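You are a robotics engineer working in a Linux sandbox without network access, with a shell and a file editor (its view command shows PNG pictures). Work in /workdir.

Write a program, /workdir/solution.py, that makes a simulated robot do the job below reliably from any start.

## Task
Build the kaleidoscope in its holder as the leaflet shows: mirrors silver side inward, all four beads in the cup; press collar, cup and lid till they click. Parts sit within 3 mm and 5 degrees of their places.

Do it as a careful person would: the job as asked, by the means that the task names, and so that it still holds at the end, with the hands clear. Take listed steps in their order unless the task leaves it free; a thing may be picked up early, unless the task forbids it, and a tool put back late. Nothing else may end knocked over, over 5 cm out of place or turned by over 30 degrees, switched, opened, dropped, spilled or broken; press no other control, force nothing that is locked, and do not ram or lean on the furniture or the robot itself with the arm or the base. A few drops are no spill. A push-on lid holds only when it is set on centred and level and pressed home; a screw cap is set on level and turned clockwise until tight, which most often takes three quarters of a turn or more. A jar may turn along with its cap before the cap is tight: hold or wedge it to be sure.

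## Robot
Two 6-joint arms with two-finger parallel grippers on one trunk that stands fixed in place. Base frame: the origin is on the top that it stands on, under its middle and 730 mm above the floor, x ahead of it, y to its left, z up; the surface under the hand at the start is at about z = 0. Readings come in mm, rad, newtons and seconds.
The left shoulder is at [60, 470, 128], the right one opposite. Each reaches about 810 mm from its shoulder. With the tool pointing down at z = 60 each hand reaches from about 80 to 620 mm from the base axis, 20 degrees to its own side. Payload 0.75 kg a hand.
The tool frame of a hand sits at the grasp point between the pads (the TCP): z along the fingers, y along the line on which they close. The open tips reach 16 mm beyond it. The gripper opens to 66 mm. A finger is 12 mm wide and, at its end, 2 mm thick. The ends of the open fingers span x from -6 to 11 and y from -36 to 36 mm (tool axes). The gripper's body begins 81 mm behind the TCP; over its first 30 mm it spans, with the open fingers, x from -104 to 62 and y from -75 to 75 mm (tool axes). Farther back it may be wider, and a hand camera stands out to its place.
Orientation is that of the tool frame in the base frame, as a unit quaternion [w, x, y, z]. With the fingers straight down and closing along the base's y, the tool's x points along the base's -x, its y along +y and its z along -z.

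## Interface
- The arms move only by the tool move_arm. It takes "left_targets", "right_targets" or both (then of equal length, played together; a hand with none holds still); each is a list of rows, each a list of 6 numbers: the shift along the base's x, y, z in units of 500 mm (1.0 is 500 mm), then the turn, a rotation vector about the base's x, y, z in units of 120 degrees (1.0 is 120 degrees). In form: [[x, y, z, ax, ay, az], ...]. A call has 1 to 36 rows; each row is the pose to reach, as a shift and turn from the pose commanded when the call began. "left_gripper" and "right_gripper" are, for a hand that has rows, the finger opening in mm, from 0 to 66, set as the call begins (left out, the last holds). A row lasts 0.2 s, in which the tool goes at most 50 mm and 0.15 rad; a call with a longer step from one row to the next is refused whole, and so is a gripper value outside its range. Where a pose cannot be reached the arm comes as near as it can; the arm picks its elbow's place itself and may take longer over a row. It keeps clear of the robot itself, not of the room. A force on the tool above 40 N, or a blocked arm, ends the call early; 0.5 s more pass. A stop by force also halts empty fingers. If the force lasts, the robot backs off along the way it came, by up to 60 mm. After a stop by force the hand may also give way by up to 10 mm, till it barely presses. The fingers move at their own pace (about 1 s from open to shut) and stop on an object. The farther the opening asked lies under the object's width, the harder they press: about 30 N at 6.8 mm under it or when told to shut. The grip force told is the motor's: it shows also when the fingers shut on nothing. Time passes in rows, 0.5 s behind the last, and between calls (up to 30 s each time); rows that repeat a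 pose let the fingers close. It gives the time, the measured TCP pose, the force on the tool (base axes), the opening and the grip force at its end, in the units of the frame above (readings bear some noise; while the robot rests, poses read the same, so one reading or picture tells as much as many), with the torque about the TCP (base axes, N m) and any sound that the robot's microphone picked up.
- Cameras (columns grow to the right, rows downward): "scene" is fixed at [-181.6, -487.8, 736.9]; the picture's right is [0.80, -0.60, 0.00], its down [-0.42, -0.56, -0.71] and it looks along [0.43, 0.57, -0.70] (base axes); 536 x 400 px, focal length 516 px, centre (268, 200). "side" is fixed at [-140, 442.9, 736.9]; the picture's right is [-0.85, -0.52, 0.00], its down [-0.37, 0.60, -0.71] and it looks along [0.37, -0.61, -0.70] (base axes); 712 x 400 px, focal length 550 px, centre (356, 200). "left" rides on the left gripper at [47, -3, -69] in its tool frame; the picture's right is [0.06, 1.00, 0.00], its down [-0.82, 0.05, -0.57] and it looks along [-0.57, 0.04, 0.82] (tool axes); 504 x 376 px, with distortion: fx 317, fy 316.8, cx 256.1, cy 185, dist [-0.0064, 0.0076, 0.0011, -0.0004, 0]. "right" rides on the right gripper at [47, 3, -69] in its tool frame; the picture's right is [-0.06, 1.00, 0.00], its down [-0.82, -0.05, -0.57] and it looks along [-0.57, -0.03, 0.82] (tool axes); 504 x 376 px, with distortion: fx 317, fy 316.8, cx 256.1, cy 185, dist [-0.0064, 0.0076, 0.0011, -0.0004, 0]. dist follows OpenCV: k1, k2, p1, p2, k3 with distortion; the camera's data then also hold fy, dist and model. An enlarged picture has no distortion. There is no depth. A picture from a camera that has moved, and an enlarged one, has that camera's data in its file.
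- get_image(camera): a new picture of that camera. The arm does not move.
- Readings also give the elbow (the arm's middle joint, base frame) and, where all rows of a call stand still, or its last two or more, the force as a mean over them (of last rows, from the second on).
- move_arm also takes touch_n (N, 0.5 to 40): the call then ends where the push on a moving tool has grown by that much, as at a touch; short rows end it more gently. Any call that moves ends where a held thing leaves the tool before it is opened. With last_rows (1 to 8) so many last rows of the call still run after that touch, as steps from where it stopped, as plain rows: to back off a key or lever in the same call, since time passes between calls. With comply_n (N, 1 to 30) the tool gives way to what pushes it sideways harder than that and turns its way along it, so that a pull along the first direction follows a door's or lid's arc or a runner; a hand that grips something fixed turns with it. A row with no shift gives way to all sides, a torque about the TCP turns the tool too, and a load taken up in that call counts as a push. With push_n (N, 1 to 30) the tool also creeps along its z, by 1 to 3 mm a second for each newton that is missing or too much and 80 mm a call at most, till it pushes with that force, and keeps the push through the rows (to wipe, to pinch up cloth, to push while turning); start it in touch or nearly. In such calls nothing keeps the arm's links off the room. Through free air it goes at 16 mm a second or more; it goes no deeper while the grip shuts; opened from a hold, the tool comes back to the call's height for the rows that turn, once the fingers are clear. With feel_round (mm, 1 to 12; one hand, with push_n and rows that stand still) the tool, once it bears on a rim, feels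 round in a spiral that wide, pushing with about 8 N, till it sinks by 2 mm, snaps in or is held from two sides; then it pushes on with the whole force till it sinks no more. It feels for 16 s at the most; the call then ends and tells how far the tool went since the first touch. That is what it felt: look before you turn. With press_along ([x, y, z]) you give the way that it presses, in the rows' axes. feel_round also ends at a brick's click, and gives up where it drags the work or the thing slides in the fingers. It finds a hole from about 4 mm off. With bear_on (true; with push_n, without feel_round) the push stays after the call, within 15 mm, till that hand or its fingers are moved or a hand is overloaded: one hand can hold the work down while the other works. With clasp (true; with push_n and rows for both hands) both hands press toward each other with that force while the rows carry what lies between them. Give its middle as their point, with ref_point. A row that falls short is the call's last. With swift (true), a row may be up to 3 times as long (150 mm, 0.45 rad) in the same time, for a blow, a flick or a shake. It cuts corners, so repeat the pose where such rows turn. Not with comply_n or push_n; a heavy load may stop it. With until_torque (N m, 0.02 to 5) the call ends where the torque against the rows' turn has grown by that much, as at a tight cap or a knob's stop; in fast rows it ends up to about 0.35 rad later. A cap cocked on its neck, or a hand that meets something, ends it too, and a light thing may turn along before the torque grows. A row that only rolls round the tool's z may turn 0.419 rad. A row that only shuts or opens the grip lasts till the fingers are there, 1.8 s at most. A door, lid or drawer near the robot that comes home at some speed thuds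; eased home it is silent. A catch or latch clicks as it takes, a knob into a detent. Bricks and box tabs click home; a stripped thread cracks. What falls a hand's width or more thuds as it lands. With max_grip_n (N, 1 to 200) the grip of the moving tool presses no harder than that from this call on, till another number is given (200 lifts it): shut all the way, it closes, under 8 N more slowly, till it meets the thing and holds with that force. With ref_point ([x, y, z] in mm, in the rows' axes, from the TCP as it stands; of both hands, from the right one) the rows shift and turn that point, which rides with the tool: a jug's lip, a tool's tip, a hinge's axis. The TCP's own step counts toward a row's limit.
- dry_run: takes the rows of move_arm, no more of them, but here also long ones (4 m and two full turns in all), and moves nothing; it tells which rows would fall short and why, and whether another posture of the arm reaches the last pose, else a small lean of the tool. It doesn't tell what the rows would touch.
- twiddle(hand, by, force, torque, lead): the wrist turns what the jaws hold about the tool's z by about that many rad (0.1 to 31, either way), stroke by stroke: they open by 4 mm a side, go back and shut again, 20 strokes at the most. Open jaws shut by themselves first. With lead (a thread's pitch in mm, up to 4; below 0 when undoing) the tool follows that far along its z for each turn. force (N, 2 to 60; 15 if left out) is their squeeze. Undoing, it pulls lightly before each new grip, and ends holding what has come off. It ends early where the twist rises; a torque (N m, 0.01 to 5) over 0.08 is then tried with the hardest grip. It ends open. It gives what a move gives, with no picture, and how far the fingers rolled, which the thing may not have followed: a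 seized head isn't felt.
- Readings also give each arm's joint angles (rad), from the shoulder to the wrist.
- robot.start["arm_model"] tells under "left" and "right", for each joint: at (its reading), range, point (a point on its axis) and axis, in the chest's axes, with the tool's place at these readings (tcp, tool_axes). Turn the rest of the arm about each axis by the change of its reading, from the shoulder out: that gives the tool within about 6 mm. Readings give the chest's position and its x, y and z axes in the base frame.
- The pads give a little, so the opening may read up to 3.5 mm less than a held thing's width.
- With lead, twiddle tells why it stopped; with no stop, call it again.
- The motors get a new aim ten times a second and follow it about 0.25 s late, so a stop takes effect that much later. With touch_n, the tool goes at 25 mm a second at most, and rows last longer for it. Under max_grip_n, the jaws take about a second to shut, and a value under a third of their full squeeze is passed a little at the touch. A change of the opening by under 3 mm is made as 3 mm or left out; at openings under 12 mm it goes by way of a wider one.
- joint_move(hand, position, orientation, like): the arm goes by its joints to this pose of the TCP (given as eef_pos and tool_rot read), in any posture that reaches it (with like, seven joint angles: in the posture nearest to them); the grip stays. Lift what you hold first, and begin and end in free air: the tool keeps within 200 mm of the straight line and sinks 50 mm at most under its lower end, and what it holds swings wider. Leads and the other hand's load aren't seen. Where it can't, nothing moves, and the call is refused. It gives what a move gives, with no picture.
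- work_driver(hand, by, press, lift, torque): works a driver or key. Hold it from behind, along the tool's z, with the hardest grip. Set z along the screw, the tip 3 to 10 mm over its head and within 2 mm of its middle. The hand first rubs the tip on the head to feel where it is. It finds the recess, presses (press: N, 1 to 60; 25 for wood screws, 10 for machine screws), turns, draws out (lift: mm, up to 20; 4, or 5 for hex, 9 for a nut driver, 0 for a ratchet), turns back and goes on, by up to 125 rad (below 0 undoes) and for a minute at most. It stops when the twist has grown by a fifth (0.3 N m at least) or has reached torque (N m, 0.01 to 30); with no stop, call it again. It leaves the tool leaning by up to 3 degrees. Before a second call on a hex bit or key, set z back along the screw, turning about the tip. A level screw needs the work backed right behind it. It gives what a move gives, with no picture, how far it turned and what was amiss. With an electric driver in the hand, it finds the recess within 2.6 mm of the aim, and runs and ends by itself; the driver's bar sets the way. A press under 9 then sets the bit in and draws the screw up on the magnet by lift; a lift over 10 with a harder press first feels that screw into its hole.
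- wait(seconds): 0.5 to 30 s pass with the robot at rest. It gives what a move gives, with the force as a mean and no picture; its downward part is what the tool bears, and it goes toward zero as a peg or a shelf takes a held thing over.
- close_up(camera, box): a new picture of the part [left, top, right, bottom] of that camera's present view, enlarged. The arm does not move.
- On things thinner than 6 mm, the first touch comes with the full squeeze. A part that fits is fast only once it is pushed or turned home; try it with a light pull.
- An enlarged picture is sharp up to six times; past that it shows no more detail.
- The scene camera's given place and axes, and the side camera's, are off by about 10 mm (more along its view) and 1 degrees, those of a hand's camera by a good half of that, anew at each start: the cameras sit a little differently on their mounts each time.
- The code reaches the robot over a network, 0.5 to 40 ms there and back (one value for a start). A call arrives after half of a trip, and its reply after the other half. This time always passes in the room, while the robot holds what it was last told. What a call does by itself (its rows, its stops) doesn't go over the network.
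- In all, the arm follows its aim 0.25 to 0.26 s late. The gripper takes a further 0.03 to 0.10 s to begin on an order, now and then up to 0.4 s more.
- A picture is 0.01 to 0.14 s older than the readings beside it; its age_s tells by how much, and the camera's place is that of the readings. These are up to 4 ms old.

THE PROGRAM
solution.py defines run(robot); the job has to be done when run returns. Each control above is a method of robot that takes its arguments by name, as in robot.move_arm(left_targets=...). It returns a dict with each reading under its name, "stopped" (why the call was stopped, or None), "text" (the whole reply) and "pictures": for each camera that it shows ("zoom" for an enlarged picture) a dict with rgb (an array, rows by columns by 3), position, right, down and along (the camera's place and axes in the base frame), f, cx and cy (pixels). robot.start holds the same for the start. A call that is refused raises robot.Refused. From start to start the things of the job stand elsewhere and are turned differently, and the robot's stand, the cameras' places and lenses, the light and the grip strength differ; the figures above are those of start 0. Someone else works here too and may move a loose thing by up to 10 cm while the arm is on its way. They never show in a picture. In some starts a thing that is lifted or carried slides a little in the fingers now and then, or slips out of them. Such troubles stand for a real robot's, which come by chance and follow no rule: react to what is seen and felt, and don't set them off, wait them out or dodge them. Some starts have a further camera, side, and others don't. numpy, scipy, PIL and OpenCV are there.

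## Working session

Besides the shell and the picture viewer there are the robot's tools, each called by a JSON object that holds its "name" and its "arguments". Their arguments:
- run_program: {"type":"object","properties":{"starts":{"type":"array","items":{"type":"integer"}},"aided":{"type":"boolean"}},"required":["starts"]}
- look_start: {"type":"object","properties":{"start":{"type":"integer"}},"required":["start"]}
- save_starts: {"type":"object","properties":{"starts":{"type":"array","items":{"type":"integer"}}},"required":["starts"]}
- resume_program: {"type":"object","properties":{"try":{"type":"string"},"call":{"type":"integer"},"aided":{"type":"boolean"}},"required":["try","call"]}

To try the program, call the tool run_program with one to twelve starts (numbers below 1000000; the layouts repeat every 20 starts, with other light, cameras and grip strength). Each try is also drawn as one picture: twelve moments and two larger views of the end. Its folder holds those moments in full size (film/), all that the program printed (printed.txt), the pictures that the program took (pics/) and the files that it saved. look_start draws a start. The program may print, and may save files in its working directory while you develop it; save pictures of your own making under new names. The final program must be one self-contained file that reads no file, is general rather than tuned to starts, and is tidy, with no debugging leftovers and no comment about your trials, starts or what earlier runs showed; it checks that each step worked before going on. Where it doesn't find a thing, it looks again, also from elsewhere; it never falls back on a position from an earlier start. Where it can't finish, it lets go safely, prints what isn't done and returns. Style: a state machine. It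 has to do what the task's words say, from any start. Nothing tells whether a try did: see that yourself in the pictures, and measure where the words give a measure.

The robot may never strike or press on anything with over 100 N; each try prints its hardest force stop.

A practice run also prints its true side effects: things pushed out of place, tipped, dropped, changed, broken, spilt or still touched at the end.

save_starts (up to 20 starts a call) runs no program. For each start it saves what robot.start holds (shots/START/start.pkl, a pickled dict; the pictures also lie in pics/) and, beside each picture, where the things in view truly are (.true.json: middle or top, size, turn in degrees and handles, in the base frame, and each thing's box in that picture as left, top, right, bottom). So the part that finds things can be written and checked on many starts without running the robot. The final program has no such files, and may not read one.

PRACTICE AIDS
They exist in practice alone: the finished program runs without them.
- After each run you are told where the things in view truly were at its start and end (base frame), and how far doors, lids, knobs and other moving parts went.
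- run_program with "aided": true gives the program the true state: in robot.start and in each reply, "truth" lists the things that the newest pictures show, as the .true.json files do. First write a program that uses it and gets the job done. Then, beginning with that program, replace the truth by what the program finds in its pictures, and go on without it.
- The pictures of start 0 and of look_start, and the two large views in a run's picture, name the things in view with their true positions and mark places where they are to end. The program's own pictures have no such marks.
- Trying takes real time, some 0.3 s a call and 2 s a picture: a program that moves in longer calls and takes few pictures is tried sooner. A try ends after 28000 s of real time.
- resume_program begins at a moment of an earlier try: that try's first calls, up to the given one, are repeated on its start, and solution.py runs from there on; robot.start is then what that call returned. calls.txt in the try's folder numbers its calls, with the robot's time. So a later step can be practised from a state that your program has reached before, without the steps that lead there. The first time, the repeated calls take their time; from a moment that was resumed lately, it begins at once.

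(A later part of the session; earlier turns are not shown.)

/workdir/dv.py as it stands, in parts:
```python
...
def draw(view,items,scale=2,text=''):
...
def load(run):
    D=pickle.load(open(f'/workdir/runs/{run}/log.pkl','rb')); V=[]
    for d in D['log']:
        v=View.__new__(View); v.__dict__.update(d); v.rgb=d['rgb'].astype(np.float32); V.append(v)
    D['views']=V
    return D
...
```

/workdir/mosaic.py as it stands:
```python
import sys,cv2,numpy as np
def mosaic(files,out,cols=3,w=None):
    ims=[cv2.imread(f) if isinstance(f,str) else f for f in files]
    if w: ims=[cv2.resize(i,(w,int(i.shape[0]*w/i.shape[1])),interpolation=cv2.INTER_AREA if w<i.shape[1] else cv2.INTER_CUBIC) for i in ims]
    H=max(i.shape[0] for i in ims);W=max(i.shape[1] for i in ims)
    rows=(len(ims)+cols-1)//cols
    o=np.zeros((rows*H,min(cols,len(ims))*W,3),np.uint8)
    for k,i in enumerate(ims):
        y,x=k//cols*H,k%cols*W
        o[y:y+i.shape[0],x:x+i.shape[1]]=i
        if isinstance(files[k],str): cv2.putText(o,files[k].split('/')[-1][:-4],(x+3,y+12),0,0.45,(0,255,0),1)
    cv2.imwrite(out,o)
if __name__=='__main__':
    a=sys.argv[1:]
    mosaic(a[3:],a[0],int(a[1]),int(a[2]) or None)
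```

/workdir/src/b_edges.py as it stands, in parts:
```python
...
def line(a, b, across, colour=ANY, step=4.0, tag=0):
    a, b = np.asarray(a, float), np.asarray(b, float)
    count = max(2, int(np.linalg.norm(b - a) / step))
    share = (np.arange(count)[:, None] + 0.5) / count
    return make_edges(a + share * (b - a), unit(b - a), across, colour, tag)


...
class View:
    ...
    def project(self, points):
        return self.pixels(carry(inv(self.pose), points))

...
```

```bash
cd /workdir && grep -n '!' runs/011_start101/log.txt | cut -c1-260; grep -n -A3 "^'" runs/011_start101/log.txt | cut -c1-1500 | head -8; grep -n '^[a-z]' runs/011_start101/log.txt | awk '{printf "%s; ", $0}' | cut -c1-5000
```

```text
184:   ! None {'push_n': 10, 'press_along': [0.003516275361488622, -0.032883940308893835, -0.9994529915295384]} [] F [ 0.71 -2.46 12.67] tip [ 0.61 -2.58 112.16] z[ 0.37 -0.78 -0. ] w 55.5
186:   ! None {'push_n': 16, 'press_along': [0.00408919733816765, -0.03276658404861209, -0.9994546660228845]} [] F [ 0.9  -2.38 17.65] tip [ 0.82 -3.09 112.05] z[ 0.5 -1.24 -0. ] w 55.5
187:   ! None {'push_n': 22, 'press_along': [0.004458483511059956, -0.03269520028723023, -0.9994554246203079]} [('heard', 'snap')] F [ 0.42 -0.73 22.8 ] tip [ 1.89 -4.39 108.58] z[ 0.71 -1.96 -0. ] w 55.2
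188:   ! None {'push_n': 28, 'press_along': [0.005077811738492389, -0.03253302478798329, -0.9994577620520505]} [] F [-0.57  2.15 29.74] tip [ 3.16 -5.78 105.27] z[ 0.89 -2.59 -0. ] w 54.7
189:   ! None {'push_n': 30, 'press_along': [0.0056338964700350285, -0.032384811119352624, -0.9994595955912019]} [] F [-0.54  2.81 32.99] tip [ 2.68 -6.23 104.99] z[ 0.72 -2.76 -0. ] w 54.7
232:   ! None {'push_n': 10, 'press_along': [0.02653923229913179, -0.02273512330225476, -0.9993892051235111]} [] F [2.6  9.77 9.55] tip [ 0.24  1.25 138.46] z[ 0.04 7.83 -0. ] w 48.8
234:   ! None {'push_n': 16, 'press_along': [0.025864729485133037, -0.022482797443514682, -0.9994125972729055]} [] F [ 1.22  5.04 16.46] tip [ 0.32  2.3 138.02] z[ 0.36 9.09 -0. ] w 48.8
235:   ! None {'push_n': 22, 'press_along': [0.02540746633769812, -0.022348433815567278, -0.9994273401104704]} [('heard', 'snap')] F [ 0.79  3.28 23.57] tip [ 0.37  4.73 136.78] z[ 0.69 10.3 -0. ] w 48.8
236:   ! None {'push_n': 28, 'press_along': [0.024952407032877245, -0.022204978169097486, -0.9994420024832734]} [] F [ 0.66  4.12 29.66] tip [ -0.01  6.3 133.17] z[ 0.78 11.17 -0. ] w 48.8
237:   ! None {'push_n': 30, 'press_along': [0.024626927262760286, -0.02217062374097583, -0.9994508381589017]} [] F [ 0.44  3.79 32.8 ] tip [ 0.29  6.46 131.95] z[ 0.86 11.42 -0. ] w 49.1
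467:   ! None {'push_n': 10, 'press_along': [0.018041696705757445, -0.024245340046482933, -0.9995432260117654]} [('heard', 'snap')] F [ 2.73 10.88 10.01] tip [ 1.24  0.27 144.6 ] z[ 1.58 2.09 -0. ] w 55.3
468:   ! None {'push_n': 16, 'press_along': [0.017641520599715466, -0.023948665151587535, -0.9995575212004492]} [] F [ 1.68  5.33 16.97] tip [ 2.39  1.13 144.77] z[ 1.96 3.31 -0. ] w 55.3
469:   ! None {'push_n': 22, 'press_along': [0.01727957446948597, -0.023754501256753307, -0.9995684768819969]} [] F [ 0.71  3.95 23.79] tip [ 2.18  2.72 143.75] z[ 2.27 4.58 -0. ] w 55.3
470:   ! None {'push_n': 28, 'press_along': [0.01693261020948005, -0.023567558831424727, -0.9995788397531339]} [] F [ 0.86  3.08 29.  ] tip [ 2.36  3.81 138.22] z[ 2.41 5.21 -0. ] w 54.5
471:   ! None {'push_n': 30, 'press_along': [0.016769459167703733, -0.023507042989854517, -0.9995830151463629]} [] F [ 0.72  3.57 33.18] tip [ 3.2  4.35 133.94] z[ 2.51 5.68 -0. ] w 53.4
1:calibrate   t=0 n=0; 12:find_parts  left t=47 n=13; 20:choose  left t=47 n=13; 21:approach mirror 1 left t=47 n=13; 28:take mirror 1 left t=63 n=16; 36:carry_over mirror 1 left t=71 n=22; 41:aim mirror 1 left t=75 n=25; 51:insert mirror 1 left t=87 n=37; 56:release mirror 1 left t=93 n=41; 59:check mirror 1 left t=98 n=43; 62:choose mirror 1 left t=101 n=44; 63:approach mirror 2 left t=101 n=44; 71:take mirror 2 left t=108 n=48; 79:carry_over mirror 2 left t=118 n=57; 84:aim mirror 2 left t=126 n=60; 94:insert mirror 2 left t=140 n=75; 99:release mirror 2 left t=146 n=79; 102:check mirror 2 left t=150 n=81; 105:choose mirror 2 left t=153 n=82; 106:approach mirror 3 left t=153 n=82; 114:take mirror 3 left t=163 n=86; 122:carry_over mirror 3 left t=170 n=91; 127:aim mirror 3 left t=179 n=94; 137:insert mirror 3 left t=188 n=103; 142:release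 mirror 3 left t=194 n=107; 145:check mirror 3 left t=198 n=109; 148:choose mirror 3 left t=201 n=110; 149:approach collar left t=201 n=110; 158:take collar left t=215 n=115; 166:carry_over collar left t=222 n=121; 171:aim collar left t=228 n=124; 181:insert collar left t=237 n=133; 183:press collar left t=238 n=134; 190:release collar left t=251 n=139; 193:check collar left t=255 n=141; 196:choose collar left t=257 n=142; 198:approach cup right t=32 n=144; 206:take cup right t=275 n=148; 214:carry_over cup right t=282 n=154; 219:aim cup right t=288 n=157; 229:insert cup right t=298 n=168; 231:press cup right t=300 n=169; 238:release cup right t=312 n=174; 241:check cup right t=318 n=176; 244:choose cup right t=320 n=177; 246:approach red left t=263 n=179; 254:take red left t=339 n=183; 262:carry_over red left t=346 n=189; 267:aim red left t=354 n=192; 277:release red left t=362 n=200; 281:check red left t=367 n=203; 284:choose red left t=370 n=204; 285:approach green left t=370 n=204; 293:take green left t=380 n=208; 301:carry_over green left t=387 n=213; 306:aim green left t=394 n=216; 316:release green left t=404 n=227; 320:check green left t=410 n=230; 323:choose green left t=412 n=231; 325:approach orange right t=326 n=233; 333:take orange right t=426 n=237; 341:carry_over orange right t=432 n=242; 346:aim orange right t=441 n=245; 356:release orange right t=443 n=247; 360:check orange right t=449 n=250; 363:choose orange right t=452 n=251; 364:approach purple right t=452 n=251; 374:choose purple right t=466 n=256; 375:look_around purple right t=466 n=256; 389:find_parts purple left t=506 n=270; 392:choose purple left t=506 n=270; 393:approach purple right t=489 n=271; 401:take purple right t=521 n=275; 409:carry_over purple right t=527 n=280; 414:aim purple right t=534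 n=283; 424:release purple right t=536 n=285; 428:check purple right t=543 n=288; 431:choose purple right t=546 n=289; 432:approach lid right t=546 n=289; 441:take lid right t=556 n=294; 449:carry_over lid right t=562 n=299; 454:aim lid right t=571 n=302; 464:insert lid right t=575 n=306; 466:press lid right t=577 n=307; 472:release lid right t=590 n=312; 475:check lid right t=594 n=314; 478:choose lid right t=596 n=315; 479:finish  right t=596 n=315; 
```

```bash
cd /workdir && sed -n '185p;196,284p' runs/011_start101/log.txt | cut -c1-330 | sed 's/  */ /g'
```

```text
"clock: 240.6\nleft_eef_pos: [181.2, 30.0, 127.6]\nleft_tool_rot: [0.016, 0.519, 0.855, -0.018]\nleft_contact_force: [0.4, -2.4, 11.8]\nleft_mean force: [0.71, -2.46, 12.67]\nleft_moment: [0.02, -0.07, -0.01]\nleft_gripper_width: 55.5\nleft_grasp_force: 32.8\nleft_joint angles: [1.3, 0.332, 0.0, 1.457, 0.003, 1.306, 0.208]\nleft
choose collar left t=257 n=142
 line [ 0.5 -0.92 170. ] err [-0.01 1.2 -0.77] [0.05 0.05 0.12] F [ 0.7 -2. -4.1] 
approach cup right t=32 n=144
 grip 62.0 -> 62.0 0.0
 line [ 24.77 -95.56 103.05] err [ 0.33 -0.65 1.48] [-0.16 -0. -0. ] F [-0.6 0.8 3.7] 
 learn v34 (183, 0.97) [-0.28 0.44 0.12] [0.14 0.14 0. ]
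 again cup [ 25.31 -95.54 12.62] z[-0.14 -0.13 0. ] -> [ 25.5 -95.79 12.04] z[-0.1 0.05 0. ]
 line [ 25.1 -95.56 56.48] err [0.07 0.21 0.29] [ 0.18 -0.01 -0.2 ] F [-0.6 0.5 3.4] 
 learn v35 (160, 0.98) [ 0.09 0.2 -0.58] [-0.07 0.03 0.09]
 again cup [ 25.5 -95.79 12.04] z[-0.1 0.05 0. ] -> [ 25.36 -95.65 12.07] z[ 0.16 -0.06 0. ]
take cup right t=275 n=148
 line [ 25.14 -95.5 47.51] err [0.18 0.27 0.48] [ 0.02 -0.31 -0. ] F [0.6 0.8 3.4] 
 settle 0 [ 0.23 0.25 20.48] -> [ 0.23 0.25 20.48] True
 line [ 25.09 -95.48 29.51] err [-0.99 -0.08 -0.11] [-0.28 0.06 0.17] F [0.1 0.4 2.8] 
 settle 1 [-0.99 -0.08 1.89] -> [-0.4 -0.39 1.53] True
 line [ 24.68 -95.87 27.51] err [-0.04 0.02 0.63] [-0. -0. -0.01] F [0.3 0.7 3.4] 
 grip 0 -> 48.8 33.2
 line [ 24.68 -95.94 42.98] err [-0.25 -0.66 -2.4 ] [-0.38 0.35 -0.24] F [ 0.2 1.8 -6. ] 
carry_over cup right t=282 n=154
 line [ 24.44 -96.6 170. ] err [ 0.4 0.3 -0.98] [ 0.03 0.05 -0.27] F [ 1. 1.3 -5. ] 
 learn v36 (180, 0.95) [-0.06 0.32 -0.55] [ 0.06 0.08 -0.01]
 held [ 2.13 -0.11 16.06] z[-5.74 0.28 -0. ]
 line [ -0.03 0.51 155.2 ] err [-0.24 -0.01 -4.8 ] [-0.2 -0.04 -0.07] F [1.6 2.6 1.2] 
aim cup right t=288 n=157
 learn v37 (92, 1.0) [0.25 1.18 2.32] [ 0.14 -0.02 0. ]
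 held [ 2.21 -0.05 16.02] z[-5.82 0.11 -0. ]
 settle 3 [-0.03 1.06 -0.44] -> [-0.04 0.98 -0.53] True
 line [ -0.02 0.58 153.16] err [ 0.26 -0.78 -2.72] [-0.55 0.11 -0. ] F [ 5.4 15.8 2.3] 
 settle 4 [ 0.23 -0.94 -2.71] -> [-0.27 -0.23 -2.61] True
 learn v38 (97, 1.0) [0.05 0.42 0.14] [-0.08 0.02 -0.01]
 held [ 2.22 -0.14 16.07] z[-5.86 0.33 -0. ]
 line [ -0.05 0.56 149.71] err [-0.66 0.28 -1.43] [-0.29 0.21 0.06] F [ 4. 17.1 3.2] 
 settle 2 [-0.71 0.2 -1.43] -> [ 0.03 0.35 -1.27] True
insert cup right t=298 n=168
 line [ -0.05 0.56 139.21] err [ 0.24 0.31 -0.2 ] [ 0. 0.14 -0.09] F [ 4. 15.5 2.3] 
press cup right t=300 n=169
 ! None {'push_n': 10, 'press_along': [0.02653923229913179, -0.02273512330225476, -0.9993892051235111]} [] F [2.6 9.77 9.55] tip [ 0.24 1.25 138.46] z[ 0.04 7.83 -0. ] w 48.8
"clock: 302.0\nleft_eef_pos: [274.7, 388.6, 249.1]\nleft_tool_rot: [0.022, 0.022, 0.999, -0.008]\nleft_contact_force: [0.8, -0.3, 0.5]\nleft_mean force: [1.38, -0.56, 0.1]\nleft_moment: [0.01, -0.01, -0.01]\nleft_gripper_width: 65.7\nleft_grasp_force: 0.0\nleft_joint angles: [0.361, -0.457, 0.0, 1.944, 0.0, 1.607, 0.318]\nleft_e
 ! None {'push_n': 16, 'press_along': [0.025864729485133037, -0.022482797443514682, -0.9994125972729055]} [] F [ 1.22 5.04 16.46] tip [ 0.32 2.3 138.02] z[ 0.36 9.09 -0. ] w 48.8
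 ! None {'push_n': 22, 'press_along': [0.02540746633769812, -0.022348433815567278, -0.9994273401104704]} [('heard', 'snap')] F [ 0.79 3.28 23.57] tip [ 0.37 4.73 136.78] z[ 0.69 10.3 -0. ] w 48.8
 ! None {'push_n': 28, 'press_along': [0.024952407032877245, -0.022204978169097486, -0.9994420024832734]} [] F [ 0.66 4.12 29.66] tip [ -0.01 6.3 133.17] z[ 0.78 11.17 -0. ] w 48.8
 ! None {'push_n': 30, 'press_along': [0.024626927262760286, -0.02217062374097583, -0.9994508381589017]} [] F [ 0.44 3.79 32.8 ] tip [ 0.29 6.46 131.95] z[ 0.86 11.42 -0. ] w 49.1
release cup right t=312 n=174
 grip 66 -> 66.0 0.0
 line [ 2.93 5.45 175.95] err [ 1.46 -6.5 -40.87] [-4.14 0.51 0.19] F [-0.4 -8.5 -3.8] 
check cup right t=318 n=176
 grip 66 -> 66.0 0.2
 learn v39 (137, 0.98) [0.06 0.01 0.16] [ 0.04 -0.02 0.01]
choose cup right t=320 n=177
 line [ 4.08 5.94 190. ] err [-1.13 -0.62 5.42] [ 0.52 -0.24 0.16] F [ -3.3 -13.3 -4.7] 
approach red left t=263 n=179
 grip 26.0 -> 25.7 0.0
 line [-74.16 52.51 87.44] err [-0.49 -1.71 1.52] [-0.14 0.23 -0.02] F [-0.1 -1.1 3.2] 
 learn v40 (66, 1.0) [ 0.26 0.57 -0.22] [ 0.01 0.03 -0.03]
 again red [-74.53 52.45 12. ] z[0. 0. 0.] -> [-75.08 51.91 12. ] z[0. 0. 0.]
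 line [-74.71 51.98 41.44] err [0.37 0.04 0.03] [ 0.05 0.18 -0.01] F [ 0. -1.1 4.3] 
 learn v41 None [0. 0. 0.] [0. 0. 0.]
 again red [-75.08 51.91 12. ] z[0. 0. 0.] -> [-75.36 52.31 12. ] z[0. 0. 0.]
take red left t=339 n=183
 line [-74.99 52.37 32.44] err [ 0.69 -0.73 -0.46] [-0.07 0.01 0.21] F [-0.4 -2.1 3.9] 
 settle 1 [ 0.69 -0.73 16.54] -> [ 0.75 0.21 16.41] True
 line [-74.99 52.37 17.44] err [ 0.1 -0.57 0.46] [-0.24 0.16 0.24] F [-0.9 -0.7 3.7] 
 settle 0 [ 0.1 -0.57 2.46] -> [ 0.1 -0.57 2.46] True
 line [-74.89 51.81 15.44] err [ 0.05 -0.63 0.27] [-0.05 0.02 -0.03] F [-0.3 -0.9 4.2] 
 grip 0 -> 14.3 33.2
 line [-74.56 51.6 29.91] err [ 0.29 1.76 -1.64] [ 0.43 -0.11 0.13] F [ 0.6 -0.2 -4.3] 
carry_over red left t=346 n=189
 line [-74.27 53.36 190. ] err [-0.59 0.85 0.22] [-0.23 0.11 0.17] F [-0.6 -0.8 -5.1] 
 learn v42 (166, 1.0) [ 0.13 0.16 -0.19] [-0.05 -0. -0.05]
 held [-0.96 0. 2.82] z[ 6.08 0.27 -0. ]
 line [ 12.47 0.64 161.91] err [-0.06 -1.08 -2.43] [ 0.13 0.12 -0.12] F [ 4.2 -14.9 1.8] 
aim red left t=354 n=192
 learn v43 (116, 0.8) [ 0.06 -0.29 0.2 ] [ 0.05 0.01 -0.01]
 held [-0.96 0. 2.82] z[ 6.08 0.27 -0. ]
 settle 1 [-0.01 -1.36 -0.23] -> [-0.47 -0.05 -1.09] True
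 line [ 12.47 0.64 159.91] err [ 0.85 -0.02 -1.13] [ 0.2 -0.15 -0.3 ] F [ 4.4 -16.3 2. ] 
 settle 3 [ 0.86 -0.01 -1.13] -> [-0.29 0.03 -1.39] True
 learn v44 (119, 0.8) [ 0.04 -0.11 0.04] [ 0.05 0.01 -0.03]
 held [-0.96 0. 2.82] z[ 6.08 0.27 -0. ]
 line [ 12.47 0.64 156.41] err [-0.6 -0.8 -1.11] [ 0.03 -0.12 -0.03] F [ 4.5 -15. 3.1] 
 settle 2 [-0.6 -0.79 -1.11] -> [-0.44 0.08 -1.81] True
release red left t=362 n=200
 line [ 12.47 0.64 150.91] err [ 0.34 -0.79 1.95] [-0.18 -0.14 -0.33] F [ 2.9 -13.1 4.1] 
 grip 22 -> 22.3 0.1
 line [ 13.15 -0.01 197.88] err [0.4 0.74 1.01] [-0.2 -0.17 0.2 ] F [-4.5 11.1 -5.5] 
check red left t=367 n=203
 grip 66 -> 66.0 0.0
 learn v45 (212, 0.91) [ 0.05 -0.23 0.17] [0.09 0.01 0.01]
choose red left t=370 n=204
```

```bash
cd /workdir && sed -n '363,392p;431,480p' runs/011_start101/log.txt | cut -c1-200 | sed 's/  */ /g' | grep -v '!'; ls runs/011_start101 runs/011_start101/pics | head -40; cat runs/011_start101/printed.txt
```

```text
choose orange right t=452 n=251
approach purple right t=452 n=251
 grip 26.0 -> 26.0 0.1
 line [-12.34 -0.43 203. ] err [ 0.08 -0.28 -2.21] [ 0.05 -0.01 -0.02] F [ -2.3 -10.3 -5.8] 
 line [ -84.74 -102.95 87. ] err [ 0.81 -0.43 -0.16] [ 0.08 -0.16 0.2 ] F [-0.5 0.3 4.3] 
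 learn v58 (126, 0.99) [ 0.19 -0.1 -0.38] [ 0.01 -0.01 -0.1 ]
 again purple [ -84.74 -102.95 12. ] z[0. 0. 0.] -> [ -84.25 -102.49 12. ] z[0. 0. 0.]
 line [ -84.25 -102.49 41. ] err [ 0.13 -0.83 0.72] [-0.04 -0.01 0.12] F [0. 0. 3.5] 
 learn v59 (94, 0.99) [ 0.25 -0.04 -0.11] [ 0.02 0.03 -0.03]
 again purple [ -84.25 -102.49 12. ] z[0. 0. 0.] -> None
 find purple None
choose purple right t=466 n=256
look_around purple right t=466 n=256
 grip 66 -> 66.0 0.0
 line [ -84.04 -103.75 203. ] err [-0.5 -1.21 -0.1 ] [-0.13 -0.01 -0.02] F [ 0.3 0.6 -5.1] 
 learn v60 (392, 0.98) [ 0.03 -0.08 0.13] [ 0.02 0. -0. ]
 learn v61 (356, 0.88) [ 0.1 0.09 -0.35] [-0.03 0.11 -0.02]
 learn v62 (355, 0.96) [ 0.04 0.12 -0.01] [ 0.05 -0.03 -0. ]
 learn v63 (404, 0.92) [-0.08 0.25 -0.42] [ 0.01 -0.04 0.01]
 learn v64 (332, 0.93) [-0.26 -0.13 -0.13] [-0.02 -0.09 0.02]
 grip 66 -> 65.9 0.1
 learn v65 (457, 0.94) [ 0.09 -0.35 -0.08] [ 0.09 0.03 -0. ]
 learn v66 (317, 0.85) [ 0.24 -0.43 0.07] [0.1 0.01 0.04]
 learn v67 (282, 0.96) [0.07 0.01 0.01] [ 0.01 0.05 -0. ]
 learn v68 (324, 0.94) [-0.18 -0.07 0.14] [-0.02 -0.01 -0.03]
 learn v69 (276, 0.98) [ 0.03 0.11 -0.15] [ 0.01 0.04 -0.02]
find_parts purple left t=506 n=270
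 find lid [ 44.42 -196.04 12.02] z[-0.04 -0.45 0. ]
 find purple [ -91.37 -191.86 12. ] z[0. 0. 0.]
choose purple left t=506 n=270
choose purple right t=546 n=289
approach lid right t=546 n=289
 grip 66.0 -> 66.0 0.0
 line [ -0.44 -13.5 203. ] err [-0.23 0.25 2.78] [ 0.5 -0.14 0.03] F [ -3.2 -15.5 -7.4] 
 line [ 44.37 -196.6 84.01] err [-0.17 1.05 0.08] [ 0.04 0.18 -0.16] F [0.1 1.6 3.4] 
 learn v76 (244, 0.94) [ 0.42 0.58 -0.58] [-0.09 0.15 0.18]
 again lid [ 44.42 -196.04 12.02] z[-0.04 -0.45 0. ] -> [ 44.42 -195.48 11.83] z[-0.06 0.08 0. ]
 line [ 44.39 -195.44 37.83] err [-0.52 0.01 0.69] [ 0.32 0.02 -0.11] F [1.1 0.7 4.1] 
 learn v77 (145, 0.94) [-0.11 0.15 -0.02] [ 0.04 0.07 -0.05]
 again lid [ 44.42 -195.48 11.83] z[-0.06 0.08 0. ] -> [ 44.39 -195.43 11.69] z[-0.11 0.24 0. ]
take lid right t=556 n=294
 line [ 44.36 -195.36 28.69] err [-0.39 -0.21 0.33] [-0.27 0.21 -0.34] F [0.3 0.8 3.2] 
 settle 0 [-0.42 -0.15 14.83] -> [-0.42 -0.15 14.83] True
 line [ 44.38 -195.41 16.19] err [-0.43 0.48 -0.03] [-0.14 0.05 0.35] F [0.4 0.5 3.7] 
 settle 0 [-0.44 0.48 1.97] -> [-0.44 0.48 1.97] True
 line [ 43.95 -194.94 14.18] err [0.08 0.01 0.25] [-0. -0. 0.16] F [0.6 0.5 3. ] 
 grip 0 -> 55.3 32.4
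 line [ 44.65 -195.5 28.58] err [-0.43 0.33 -0.1 ] [-0.14 0.3 -0.02] F [ 0.1 1.3 -5.7] 
carry_over lid right t=562 n=299
 line [ 44.22 -195.17 203. ] err [-0.4 0.36 0.36] [0.14 0.11 0.08] F [ 0.8 1. -4.7] 
 learn v78 (149, 0.98) [0.39 0.12 0.28] [ 0.03 -0.1 -0.03]
 held [-0.47 0.03 1.97] z[ 0.89 -0.14 -0. ]
 line [ 0.33 0.3 173.98] err [ 1.23 0.5 -4.53] [-0.25 0.08 -0.19] F [ 4.4 18.9 5.1] 
aim lid right t=571 n=302
 learn v79 (150, 0.99) [-0.12 -0.04 0.93] [ 0.1 -0.09 0.02]
 held [-0.59 0.01 2.12] z[ 1.14 0.11 -0. ]
 settle 1 [ 1.01 0.39 11.25] -> [-0.02 -0.13 11.01] True
 line [ 0.41 0.36 159.14] err [ 0.1 -0.24 -1.88] [-0.14 0.22 0.03] F [ 5.2 19. 3.3] 
 settle 0 [ 0.09 -0.25 -1.88] -> [ 0.09 -0.25 -1.88] True
 learn v80 (148, 0.99) [-0.1 -0.1 0.3] [ 0.02 -0.06 0. ]
 held [-0.59 0. 2.09] z[ 1.2 0.2 -0. ]
 line [ 0.41 0.36 155.61] err [0.62 0.04 1.67] [-0.03 -0.15 -0.47] F [ 3.7 12.1 3. ] 
 settle 1 [0.62 0.05 1.67] -> [0.38 0.12 1.75] True
insert lid right t=575 n=306
 line [ 0.41 0.36 145.11] err [0.22 0.5 1.01] [-0. -0.16 0.14] F [ 4.2 16.7 5.5] 
press lid right t=577 n=307
release lid right t=590 n=312
 grip 66 -> 65.9 0.1
 line [ 2.08 5.61 178.63] err [ -2.39 -6.47 -39.42] [-4.41 1.25 0.11] F [ -3.2 -12.9 -3.1] 
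check lid right t=594 n=314
 grip 66 -> 66.0 0.0
 learn v81 (229, 0.96) [-0.19 -0.03 0.2 ] [ 0.05 -0.05 -0.04]
choose lid right t=596 n=315
finish right t=596 n=315
 line [ 2.84 5.91 203. ] err [ 0.34 -0.83 4.5 ] [ 0.49 -0.26 -0.05] F [ -3.8 -14.2 -6.2] 
runs/011_start101:
calls.txt
film
film.png
log.pkl
log.txt
pics
printed.txt
solution.py

runs/011_start101/pics:
000_left.json
000_left.png
000_right.json
000_right.png
000_scene.json
000_scene.png
000_side.json
000_side.png
008_right.json
008_right.png
010_right.json
010_right.png
013_right.json
013_right.png
015_right.json
015_right.png
018_right.json
018_right.png
022_left.json
022_left.png
024_left.json
024_left.png
027_left.json
027_left.png
029_left.json
029_left.png
032_left.json
032_left.png
038_left.json
built ['lid'] tries [1, 1, 1, 1, 1, 1, 1, 1, 3, 1] 813s
```

```bash
cd /workdir && sed -n '21,62p' runs/011_start101/log.txt | cut -c1-200 | sed 's/  */ /g'; grep -n 'held' runs/011_start101/log.txt | sed -n 4,9p; sed -n '94,104p;137,147p' runs/011_start101/log.txt | cut -c1-200 | sed 's/  */ /g'
cat > dev/t1.py <<'E'
from dv import *
D=load('011_start101'); V=D['views']
ims=[]
for k,v in enumerate(V):
    if v.part and v.part.startswith('mirror') and v.state in('carry_over','aim') and k<26:
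        w=copy.copy(v); w.pose=v.mount; w.free=np.ones_like(v.free)
        ims.append(draw(w,[(mirror_edges,v.held)] ,1.3,f'{k} {v.part} {v.state}'))
mosaic(ims[:6],'pics/m.png',3)
E
python3 - < dev/t1.py
```

```text
approach mirror 1 left t=47 n=13
 grip 16.0 -> 15.5 0.0
 learn v10 (216, 0.78) [0.27 0.19 1.06] [ 0.35 -0.1 -0.04]
 again mirror 1 [30. 75. 12.] z[0. 0. 0.] -> [30.23 75.51 12.3 ] z[ 0.11 -0.2 0. ]
 line [ 30.46 75.1 128.3 ] err [-0.19 -0.61 -0.04] [-0.07 0.01 0.03] F [ 0.3 -1. 3.6] 
 learn v11 (197, 0.77) [-0.08 0.4 -0.28] [-0.05 -0.05 0.04]
 again mirror 1 [30.23 75.51 12.3 ] z[ 0.11 -0.2 0. ] -> [30.08 76.23 12.88] z[ 0.19 -0.5 0. ]
take mirror 1 left t=63 n=16
 line [ 30.44 75.29 119.87] err [ 0.63 0.17 -0.65] [-0.08 -0.08 -0.06] F [ 0.6 -1.7 3.1] 
 settle 0 [ 0.68 0.04 14.35] -> [ 0.68 0.04 14.35] True
 line [ 30.39 75.41 106.87] err [ 0.89 -0.1 0.16] [-0.16 -0.12 -0.05] F [ 1.2 -1.2 4. ] 
 settle 1 [ 0.9 -0.12 2.16] -> [0.55 0.38 1.95] True
 line [ 30.93 75.82 104.87] err [ 0.22 -0.4 0.38] [-0.13 -0.06 0.06] F [ 0.8 -1.8 3.4] 
 grip 0 -> 1.3 33.1
 line [ 30.95 75.47 139.81] err [-1.38 1.78 -2.19] [0.5 0.18 0.04] F [ 0.4 -1.2 -5.3] 
carry_over mirror 1 left t=71 n=22
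 line [ 29.57 77.25 216. ] err [-0.43 0.51 -0.55] [ 0.01 0.07 -0.07] F [-0.5 -0.6 -5.2] 
 learn v12 (152, 0.84) [0.24 0.09 0.32] [-0.08 -0. 0.04]
 held [-0.97 0.18 89.41] z[ 1.43 -0.23 -0. ]
 line [ 11.97 -1.26 212.4 ] err [-0.28 -0.63 0.71] [-0.19 0.04 0.04] F [ 0.3 -3.1 4.3] 
aim mirror 1 left t=75 n=25
 learn v13 (251, 0.97) [-0.46 -0.68 -1.55] [ 0.42 -0.05 0.1 ]
 held [ 0.55 -0.68 80.83] z[ 0.95 -0.04 -0. ]
 settle 2 [-1.54 0.34 19.88] -> [-0.41 -0.14 17.28] True
 line [ 12.58 -1.88 191.71] err [-0.58 -0.86 4.41] [-0.33 -0.15 -0.08] F [ 3.3 -12.8 7.9] 
 settle 2 [-0.36 -1.32 4.4 ] -> [-0.31 0.25 4.61] True
 learn v14 (262, 0.96) [ 0.01 0.17 -0.19] [-0.05 0. 0.01]
 held [ 0.85 -0.88 77.74] z[ 1.07 -0.11 -0. ]
 line [ 12.92 -2.26 185.11] err [ 0.56 -0.78 1.24] [-0.43 -0.16 -0.05] F [-0.3 -1.4 5. ] 
 settle 6 [ 0.79 -1.37 1.22] -> [ 0.44 0.01 -1.7 ] True
insert mirror 1 left t=87 n=37
 line [ 12.92 -2.26 174.61] err [-0.02 -1.87 1.33] [-0.21 0.02 0.05] F [ 2.9 -8. 0.9] 
 line [ 12.92 -2.26 142.71] err [ 0.45 -0.47 3.62] [-0.57 -0.1 -0.08] F [ 2.9 -6.5 2.6] 
 line [ 12.92 -2.26 107.71] err [ 0.11 -0.43 1.39] [-0.41 -0.15 -0.23] F [-0.1 -1.9 9.9] 
 line [12.92 -2.26 92.71] err [ 0.65 -1.63 16.08] [-1.49 -0.66 -0.07] F [-1.3 4.4 24.1] 
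release mirror 1 left t=93 n=41
 grip 9 -> 8.7 0.0
 line [ 12.99 -3.98 154.1 ] err [ 0.37 -0.35 -5.21] [ 0.57 0.05 -0.12] F [ 0.3 -2.3 -5.2] 
check mirror 1 left t=98 n=43
 grip 66 -> 66.0 0.1
 learn v15 (362, 0.91) [-0.52 0. -0.28] [-0.05 -0.06 0.02]
choose mirror 1 left t=101 n=44
82:   held [ 0.87 0.08 90.93] z[ 0.5 -0.09 -0. ]
86:   held [ 0.98 0.08 90.79] z[ 0.6 -0.09 -0. ]
91:   held [ 1.04 0.09 90.77] z[ 0.57 -0.1 -0. ]
125:   held [ 0.64 0.25 90.53] z[ 0.55 -0.17 -0. ]
129:   held [ 0.6  0.1 90.44] z[ 0.61 -0.09 -0. ]
134:   held [ 0.68 0.02 89.7 ] z[ 0.95 -0.08 -0. ]
insert mirror 2 left t=140 n=75
 line [ -4.24 11.23 187.65] err [-0.19 -0.65 0.75] [-0.15 0.13 0.07] F [ 1.9 -11.2 3.9] 
 line [ -4.24 11.23 155.75] err [ 0.07 -0.18 1.03] [-0.39 0.06 -0.23] F [0.9 0.2 3.6] 
 line [ -4.24 11.23 120.75] err [ 0.21 -0.91 0.45] [-0.17 -0. 0.31] F [-0.2 0.1 3.5] 
 line [ -4.24 11.23 105.75] err [ 0.02 -1.01 2.89] [-0.39 -0.14 0.07] F [ 0.9 -3.3 11.3] 
release mirror 2 left t=146 n=79
 grip 9 -> 8.7 0.0
 line [ -4.02 10.81 150.97] err [-0.49 0.87 -2.47] [ 0.52 0.05 -0.19] F [ 0.8 -2. -5.4] 
check mirror 2 left t=150 n=81
 grip 66 -> 65.6 0.0
 learn v21 (304, 0.94) [-0.15 -0.13 -0.13] [-0.03 -0.05 -0.02]
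insert mirror 3 left t=188 n=103
 line [ -7.83 -9.21 186.57] err [-1.06 -0.84 -0.16] [-0.08 0.13 -0.24] F [ 3.1 -11.4 3.3] 
 line [ -7.83 -9.21 154.67] err [ 0.4 -0.23 2.28] [-0.2 -0.01 0.09] F [ 2.6 -9.8 2.5] 
 line [ -7.83 -9.21 119.67] err [ 0.21 -0.31 1.09] [-0.17 -0.12 0.1 ] F [ 0.1 -1.5 3.6] 
 line [ -7.83 -9.21 104.67] err [-0.28 -0.85 3.27] [-0.49 -0.07 -0.08] F [ 0.2 -4.5 12.8] 
release mirror 3 left t=194 n=107
 grip 9 -> 8.7 0.1
 line [ -8.18 -9.86 149.21] err [-0.94 0.89 -3.24] [ 0.5 0.28 -0.27] F [ 0.2 -1.7 -4.8] 
check mirror 3 left t=198 n=109
 grip 66 -> 66.0 0.1
 learn v27 (305, 0.91) [ 0.64 -0.17 0.06] [-0.04 0.24 0.09]
```

View /workdir/pics/m.png

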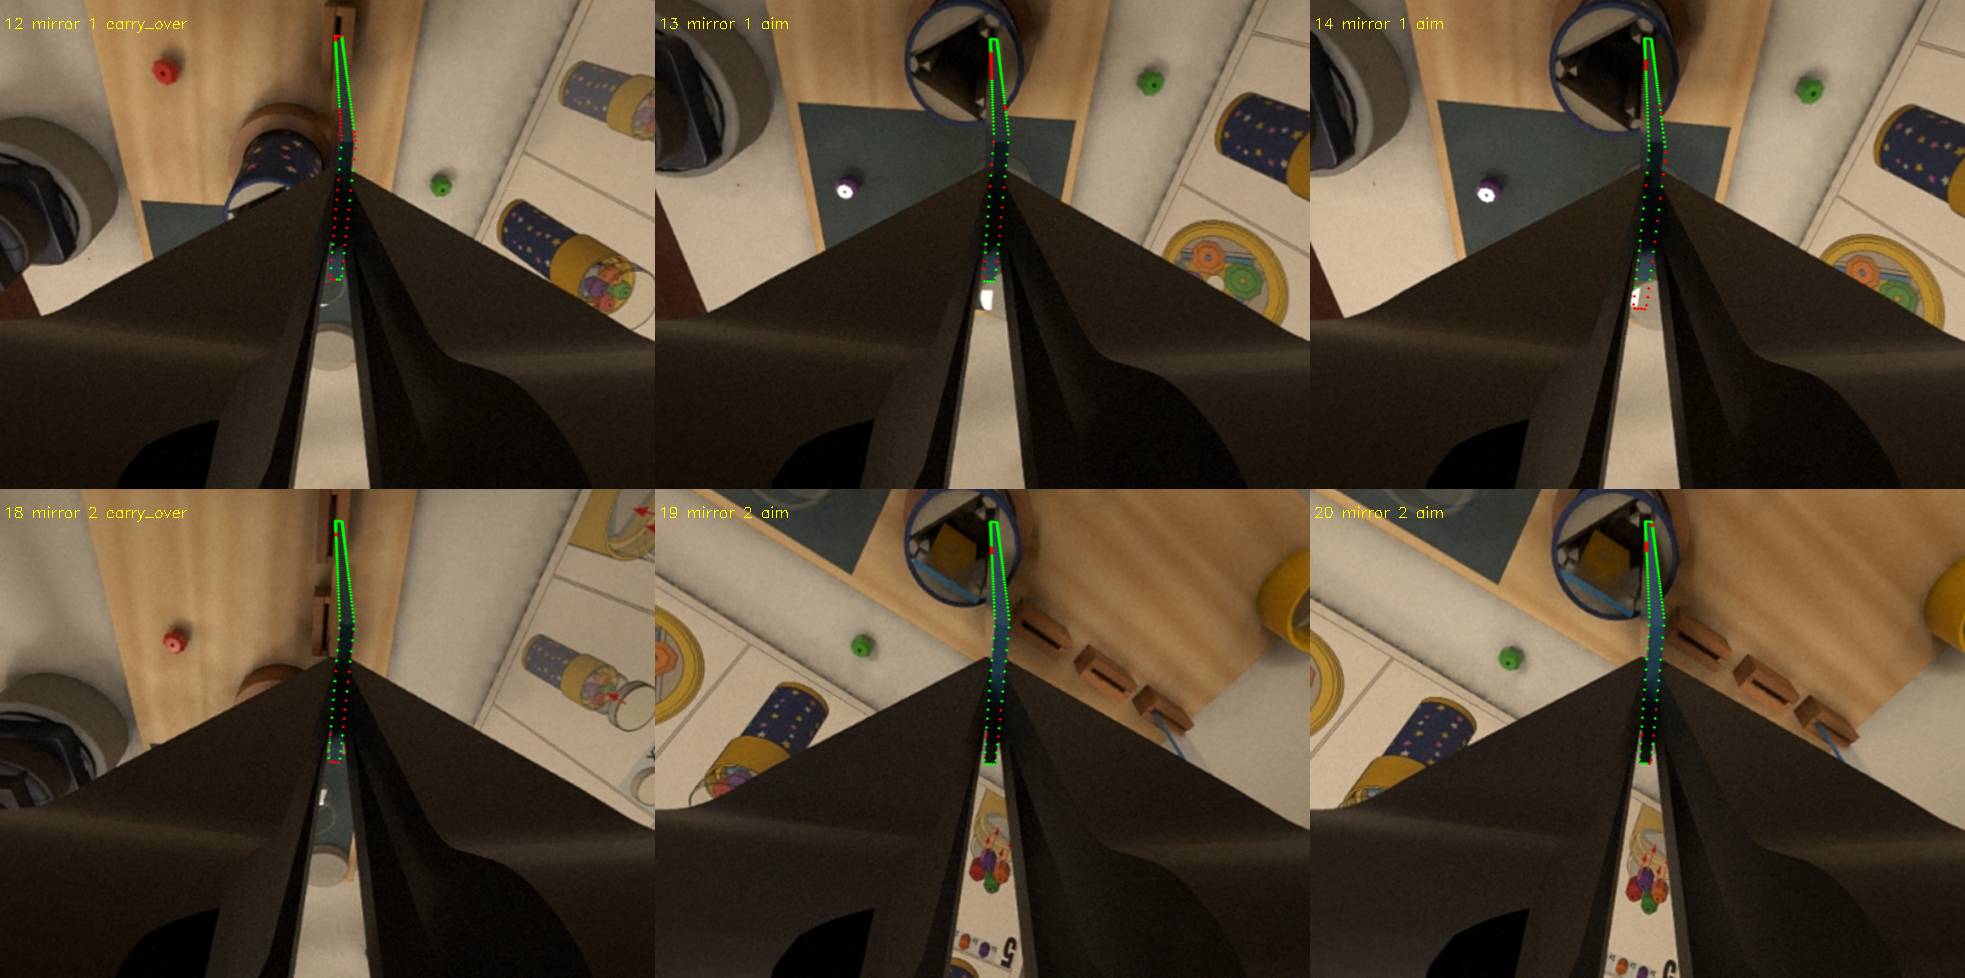

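```bash
cd /workdir && sed -n '185p' runs/011_start101/log.txt | cut -c700-2000; grep -n 'push_n' runs/011_start101/calls.txt | head -3 | cut -c1-400; head -5 runs/011_start101/calls.txt | cut -c1-300; python3 - <<'E'
import glob,json,pickle
for f in sorted(glob.glob('/workdir/shots/*/start.pkl'))[:3]:
    print(f)
f=sorted(glob.glob('/workdir/shots/*/pics/*scene*.true.json'))
print(len(f)); d=json.load(open(f[0])); print(json.dumps(d)[:2500])
E
```

```text
 -495.9, 424.1]\nleft joints allow a turn about the tool's z of: [3.142, -2.793]\nchest position: [-0.1, 0.1, 127.9]\nchest axes: [[1.0, 0.0, 0.0001], [0.0, 1.0, 0.0], [-0.0001, 0.0, 1.0]]"
1 6.2 s move_arm
2 6.9 s joint_move
3 10.1 s move_arm
4 10.8 s joint_move
5 16.0 s move_arm
/workdir/shots/0/start.pkl
/workdir/shots/1/start.pkl
/workdir/shots/10/start.pkl
20
{"time_s": 0.0, "things": [{"name": "mirror strip", "centre": [213.0, 185.0, 63.0], "size": [30.0, 2.0, 102.0], "yaw": -90.0, "tilt": 0, "foot_top_z": [12.0, 114.0], "box": [212, 147, 224, 186]}, {"name": "mirror strip", "centre": [213.0, 125.0, 63.0], "size": [30.0, 2.0, 102.0], "yaw": -90.0, "tilt": 0, "foot_top_z": [12.0, 114.0], "box": [230, 163, 242, 202]}, {"name": "mirror strip", "centre": [213.0, 65.0, 63.0], "size": [30.0, 2.0, 102.0], "yaw": -90.0, "tilt": 0, "foot_top_z": [12.0, 114.0], "box": [249, 180, 261, 215]}, {"name": "faceted bead", "centre": [128.0, -31.0, 20.0], "size": [16.0, 16.0, 15.0], "yaw": -48.0, "tilt": 0, "foot_top_z": [12.0, 27.0], "box": [245, 270, 254, 280]}, {"name": "faceted bead", "centre": [258.0, -59.0, 20.0], "size": [16.0, 16.0, 15.0], "yaw": -7.0, "tilt": 0, "foot_top_z": [12.0, 27.0], "box": [312, 244, 321, 254]}, {"name": "faceted bead", "centre": [88.0, -155.0, 20.0], "size": [16.0, 16.0, 15.0], "yaw": 77.0, "tilt":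 0, "foot_top_z": [12.0, 27.0], "box": [272, 332, 282, 344]}, {"name": "faceted bead", "centre": [163.0, -249.0, 8.0], "size": [16.0, 16.0, 15.0], "yaw": 132.0, "tilt": 0, "foot_top_z": [0.0, 15.0], "box": [347, 352, 358, 364]}, {"name": "tube collar", "centre": [280.0, 82.0, 26.0], "size": [57.0, 57.0, 36.0], "yaw": -156.0, "tilt": 17, "foot_top_z": [-3.0, 54.0], "box": [261, 183, 293, 214]}, {"name": "bead cup", "centre": [204.0, -131.0, 27.0], "size": [50.0, 50.0, 30.0], "yaw": -166.0, "tilt": 0, "foot_top_z": [12.0, 42.0], "box": [306, 271, 337, 305]}, {"name": "frosted lid", "centre": [240.0, -237.0, 16.0], "size": [57.0, 57.0, 12.0], "yaw": -55.0, "tilt": 22, "foot_top_z": [-2.0, 34.0], "box": [364, 305, 399, 342]}, {"name": "teal painting smock", "centre": [399.0, -367.0, 24.0], "corners": [[302.0, -426.0, 2.0], [477.0, -466.0, 2.0], [473.0, -320.0, 2.0], [354.0, -298.0, 13.0]], "top_z": 88.0, "own_corners": [[412.0, -271.0, 5.0], [487.0, -453.0, 3.0], [423.0, -410.0, 8.0], [344.0, -373.0, 3.0]], "lies_open": 0.2, "neck": [465.0, -343.0, 1.0], "box": [456, 286, 500, 388]}, {"name": "kaleidoscope tube", "centre": [183.0, -10.0, 58.0], "size": [50.0, 50.0, 92.0], "yaw": -90.0, "tilt": 0, "foot_top_z": [12.0, 104.0], "box": [253, 210, 282, 258]}, {"name": "kaleidoscope leaflet", "centre": [475.0, -20.0, 133.0], "size": [420.0, 193.0, 265.0], "yaw": -94.0, "tilt": 0, "foot_top_z": [0.0, 265.0], "box": [285, 26, 507, 283]}, {"name": "kit board", "centre": [163.0, -10.0, 19.0], "size": [460.0, 200.0, 
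```

```bash
cd /workdir && cat > dev/t2.py <<'E'
from dv import *
D=load('011_start101'); V=D['views']
ims=[]
for k in (12,13,14,18,19,24,25):
    v=V[k]; w=copy.copy(v); w.pose=v.mount
    held=v.held.copy(); held[:3,3]=[0.8,0,92]
    # rectified strip: rows along the mirror's outline
    P=[(15.1,0,92),(15.1,0,-10),(-15.1,0,-10)]
    px=w.project(np.array(P,float)); 
    x0=int(px[1,0])-22; crop=v.rgb[10:240,x0:x0+44]
    im=cv2.resize((255*(crop*1.6/255).clip(0,1)**0.7).astype(np.uint8)[:,:,::-1],None,fx=4,fy=4,interpolation=cv2.INTER_CUBIC)
    for p in px: cv2.line(im,(0,int((p[1]-10+.5)*4)),(40,int((p[1]-10+.5)*4)),(0,255,0))
    ims.append(im)
print(V[12].mount)
mosaic(ims,'pics/m.png',7)
E
python3 - < dev/t2.py
```

```text
[[  0.07  -0.81  -0.58  41.01]
 [  1.     0.05   0.04  -4.29]
 [ -0.    -0.58   0.82 -75.81]
 [  0.     0.     0.     1.  ]]
```

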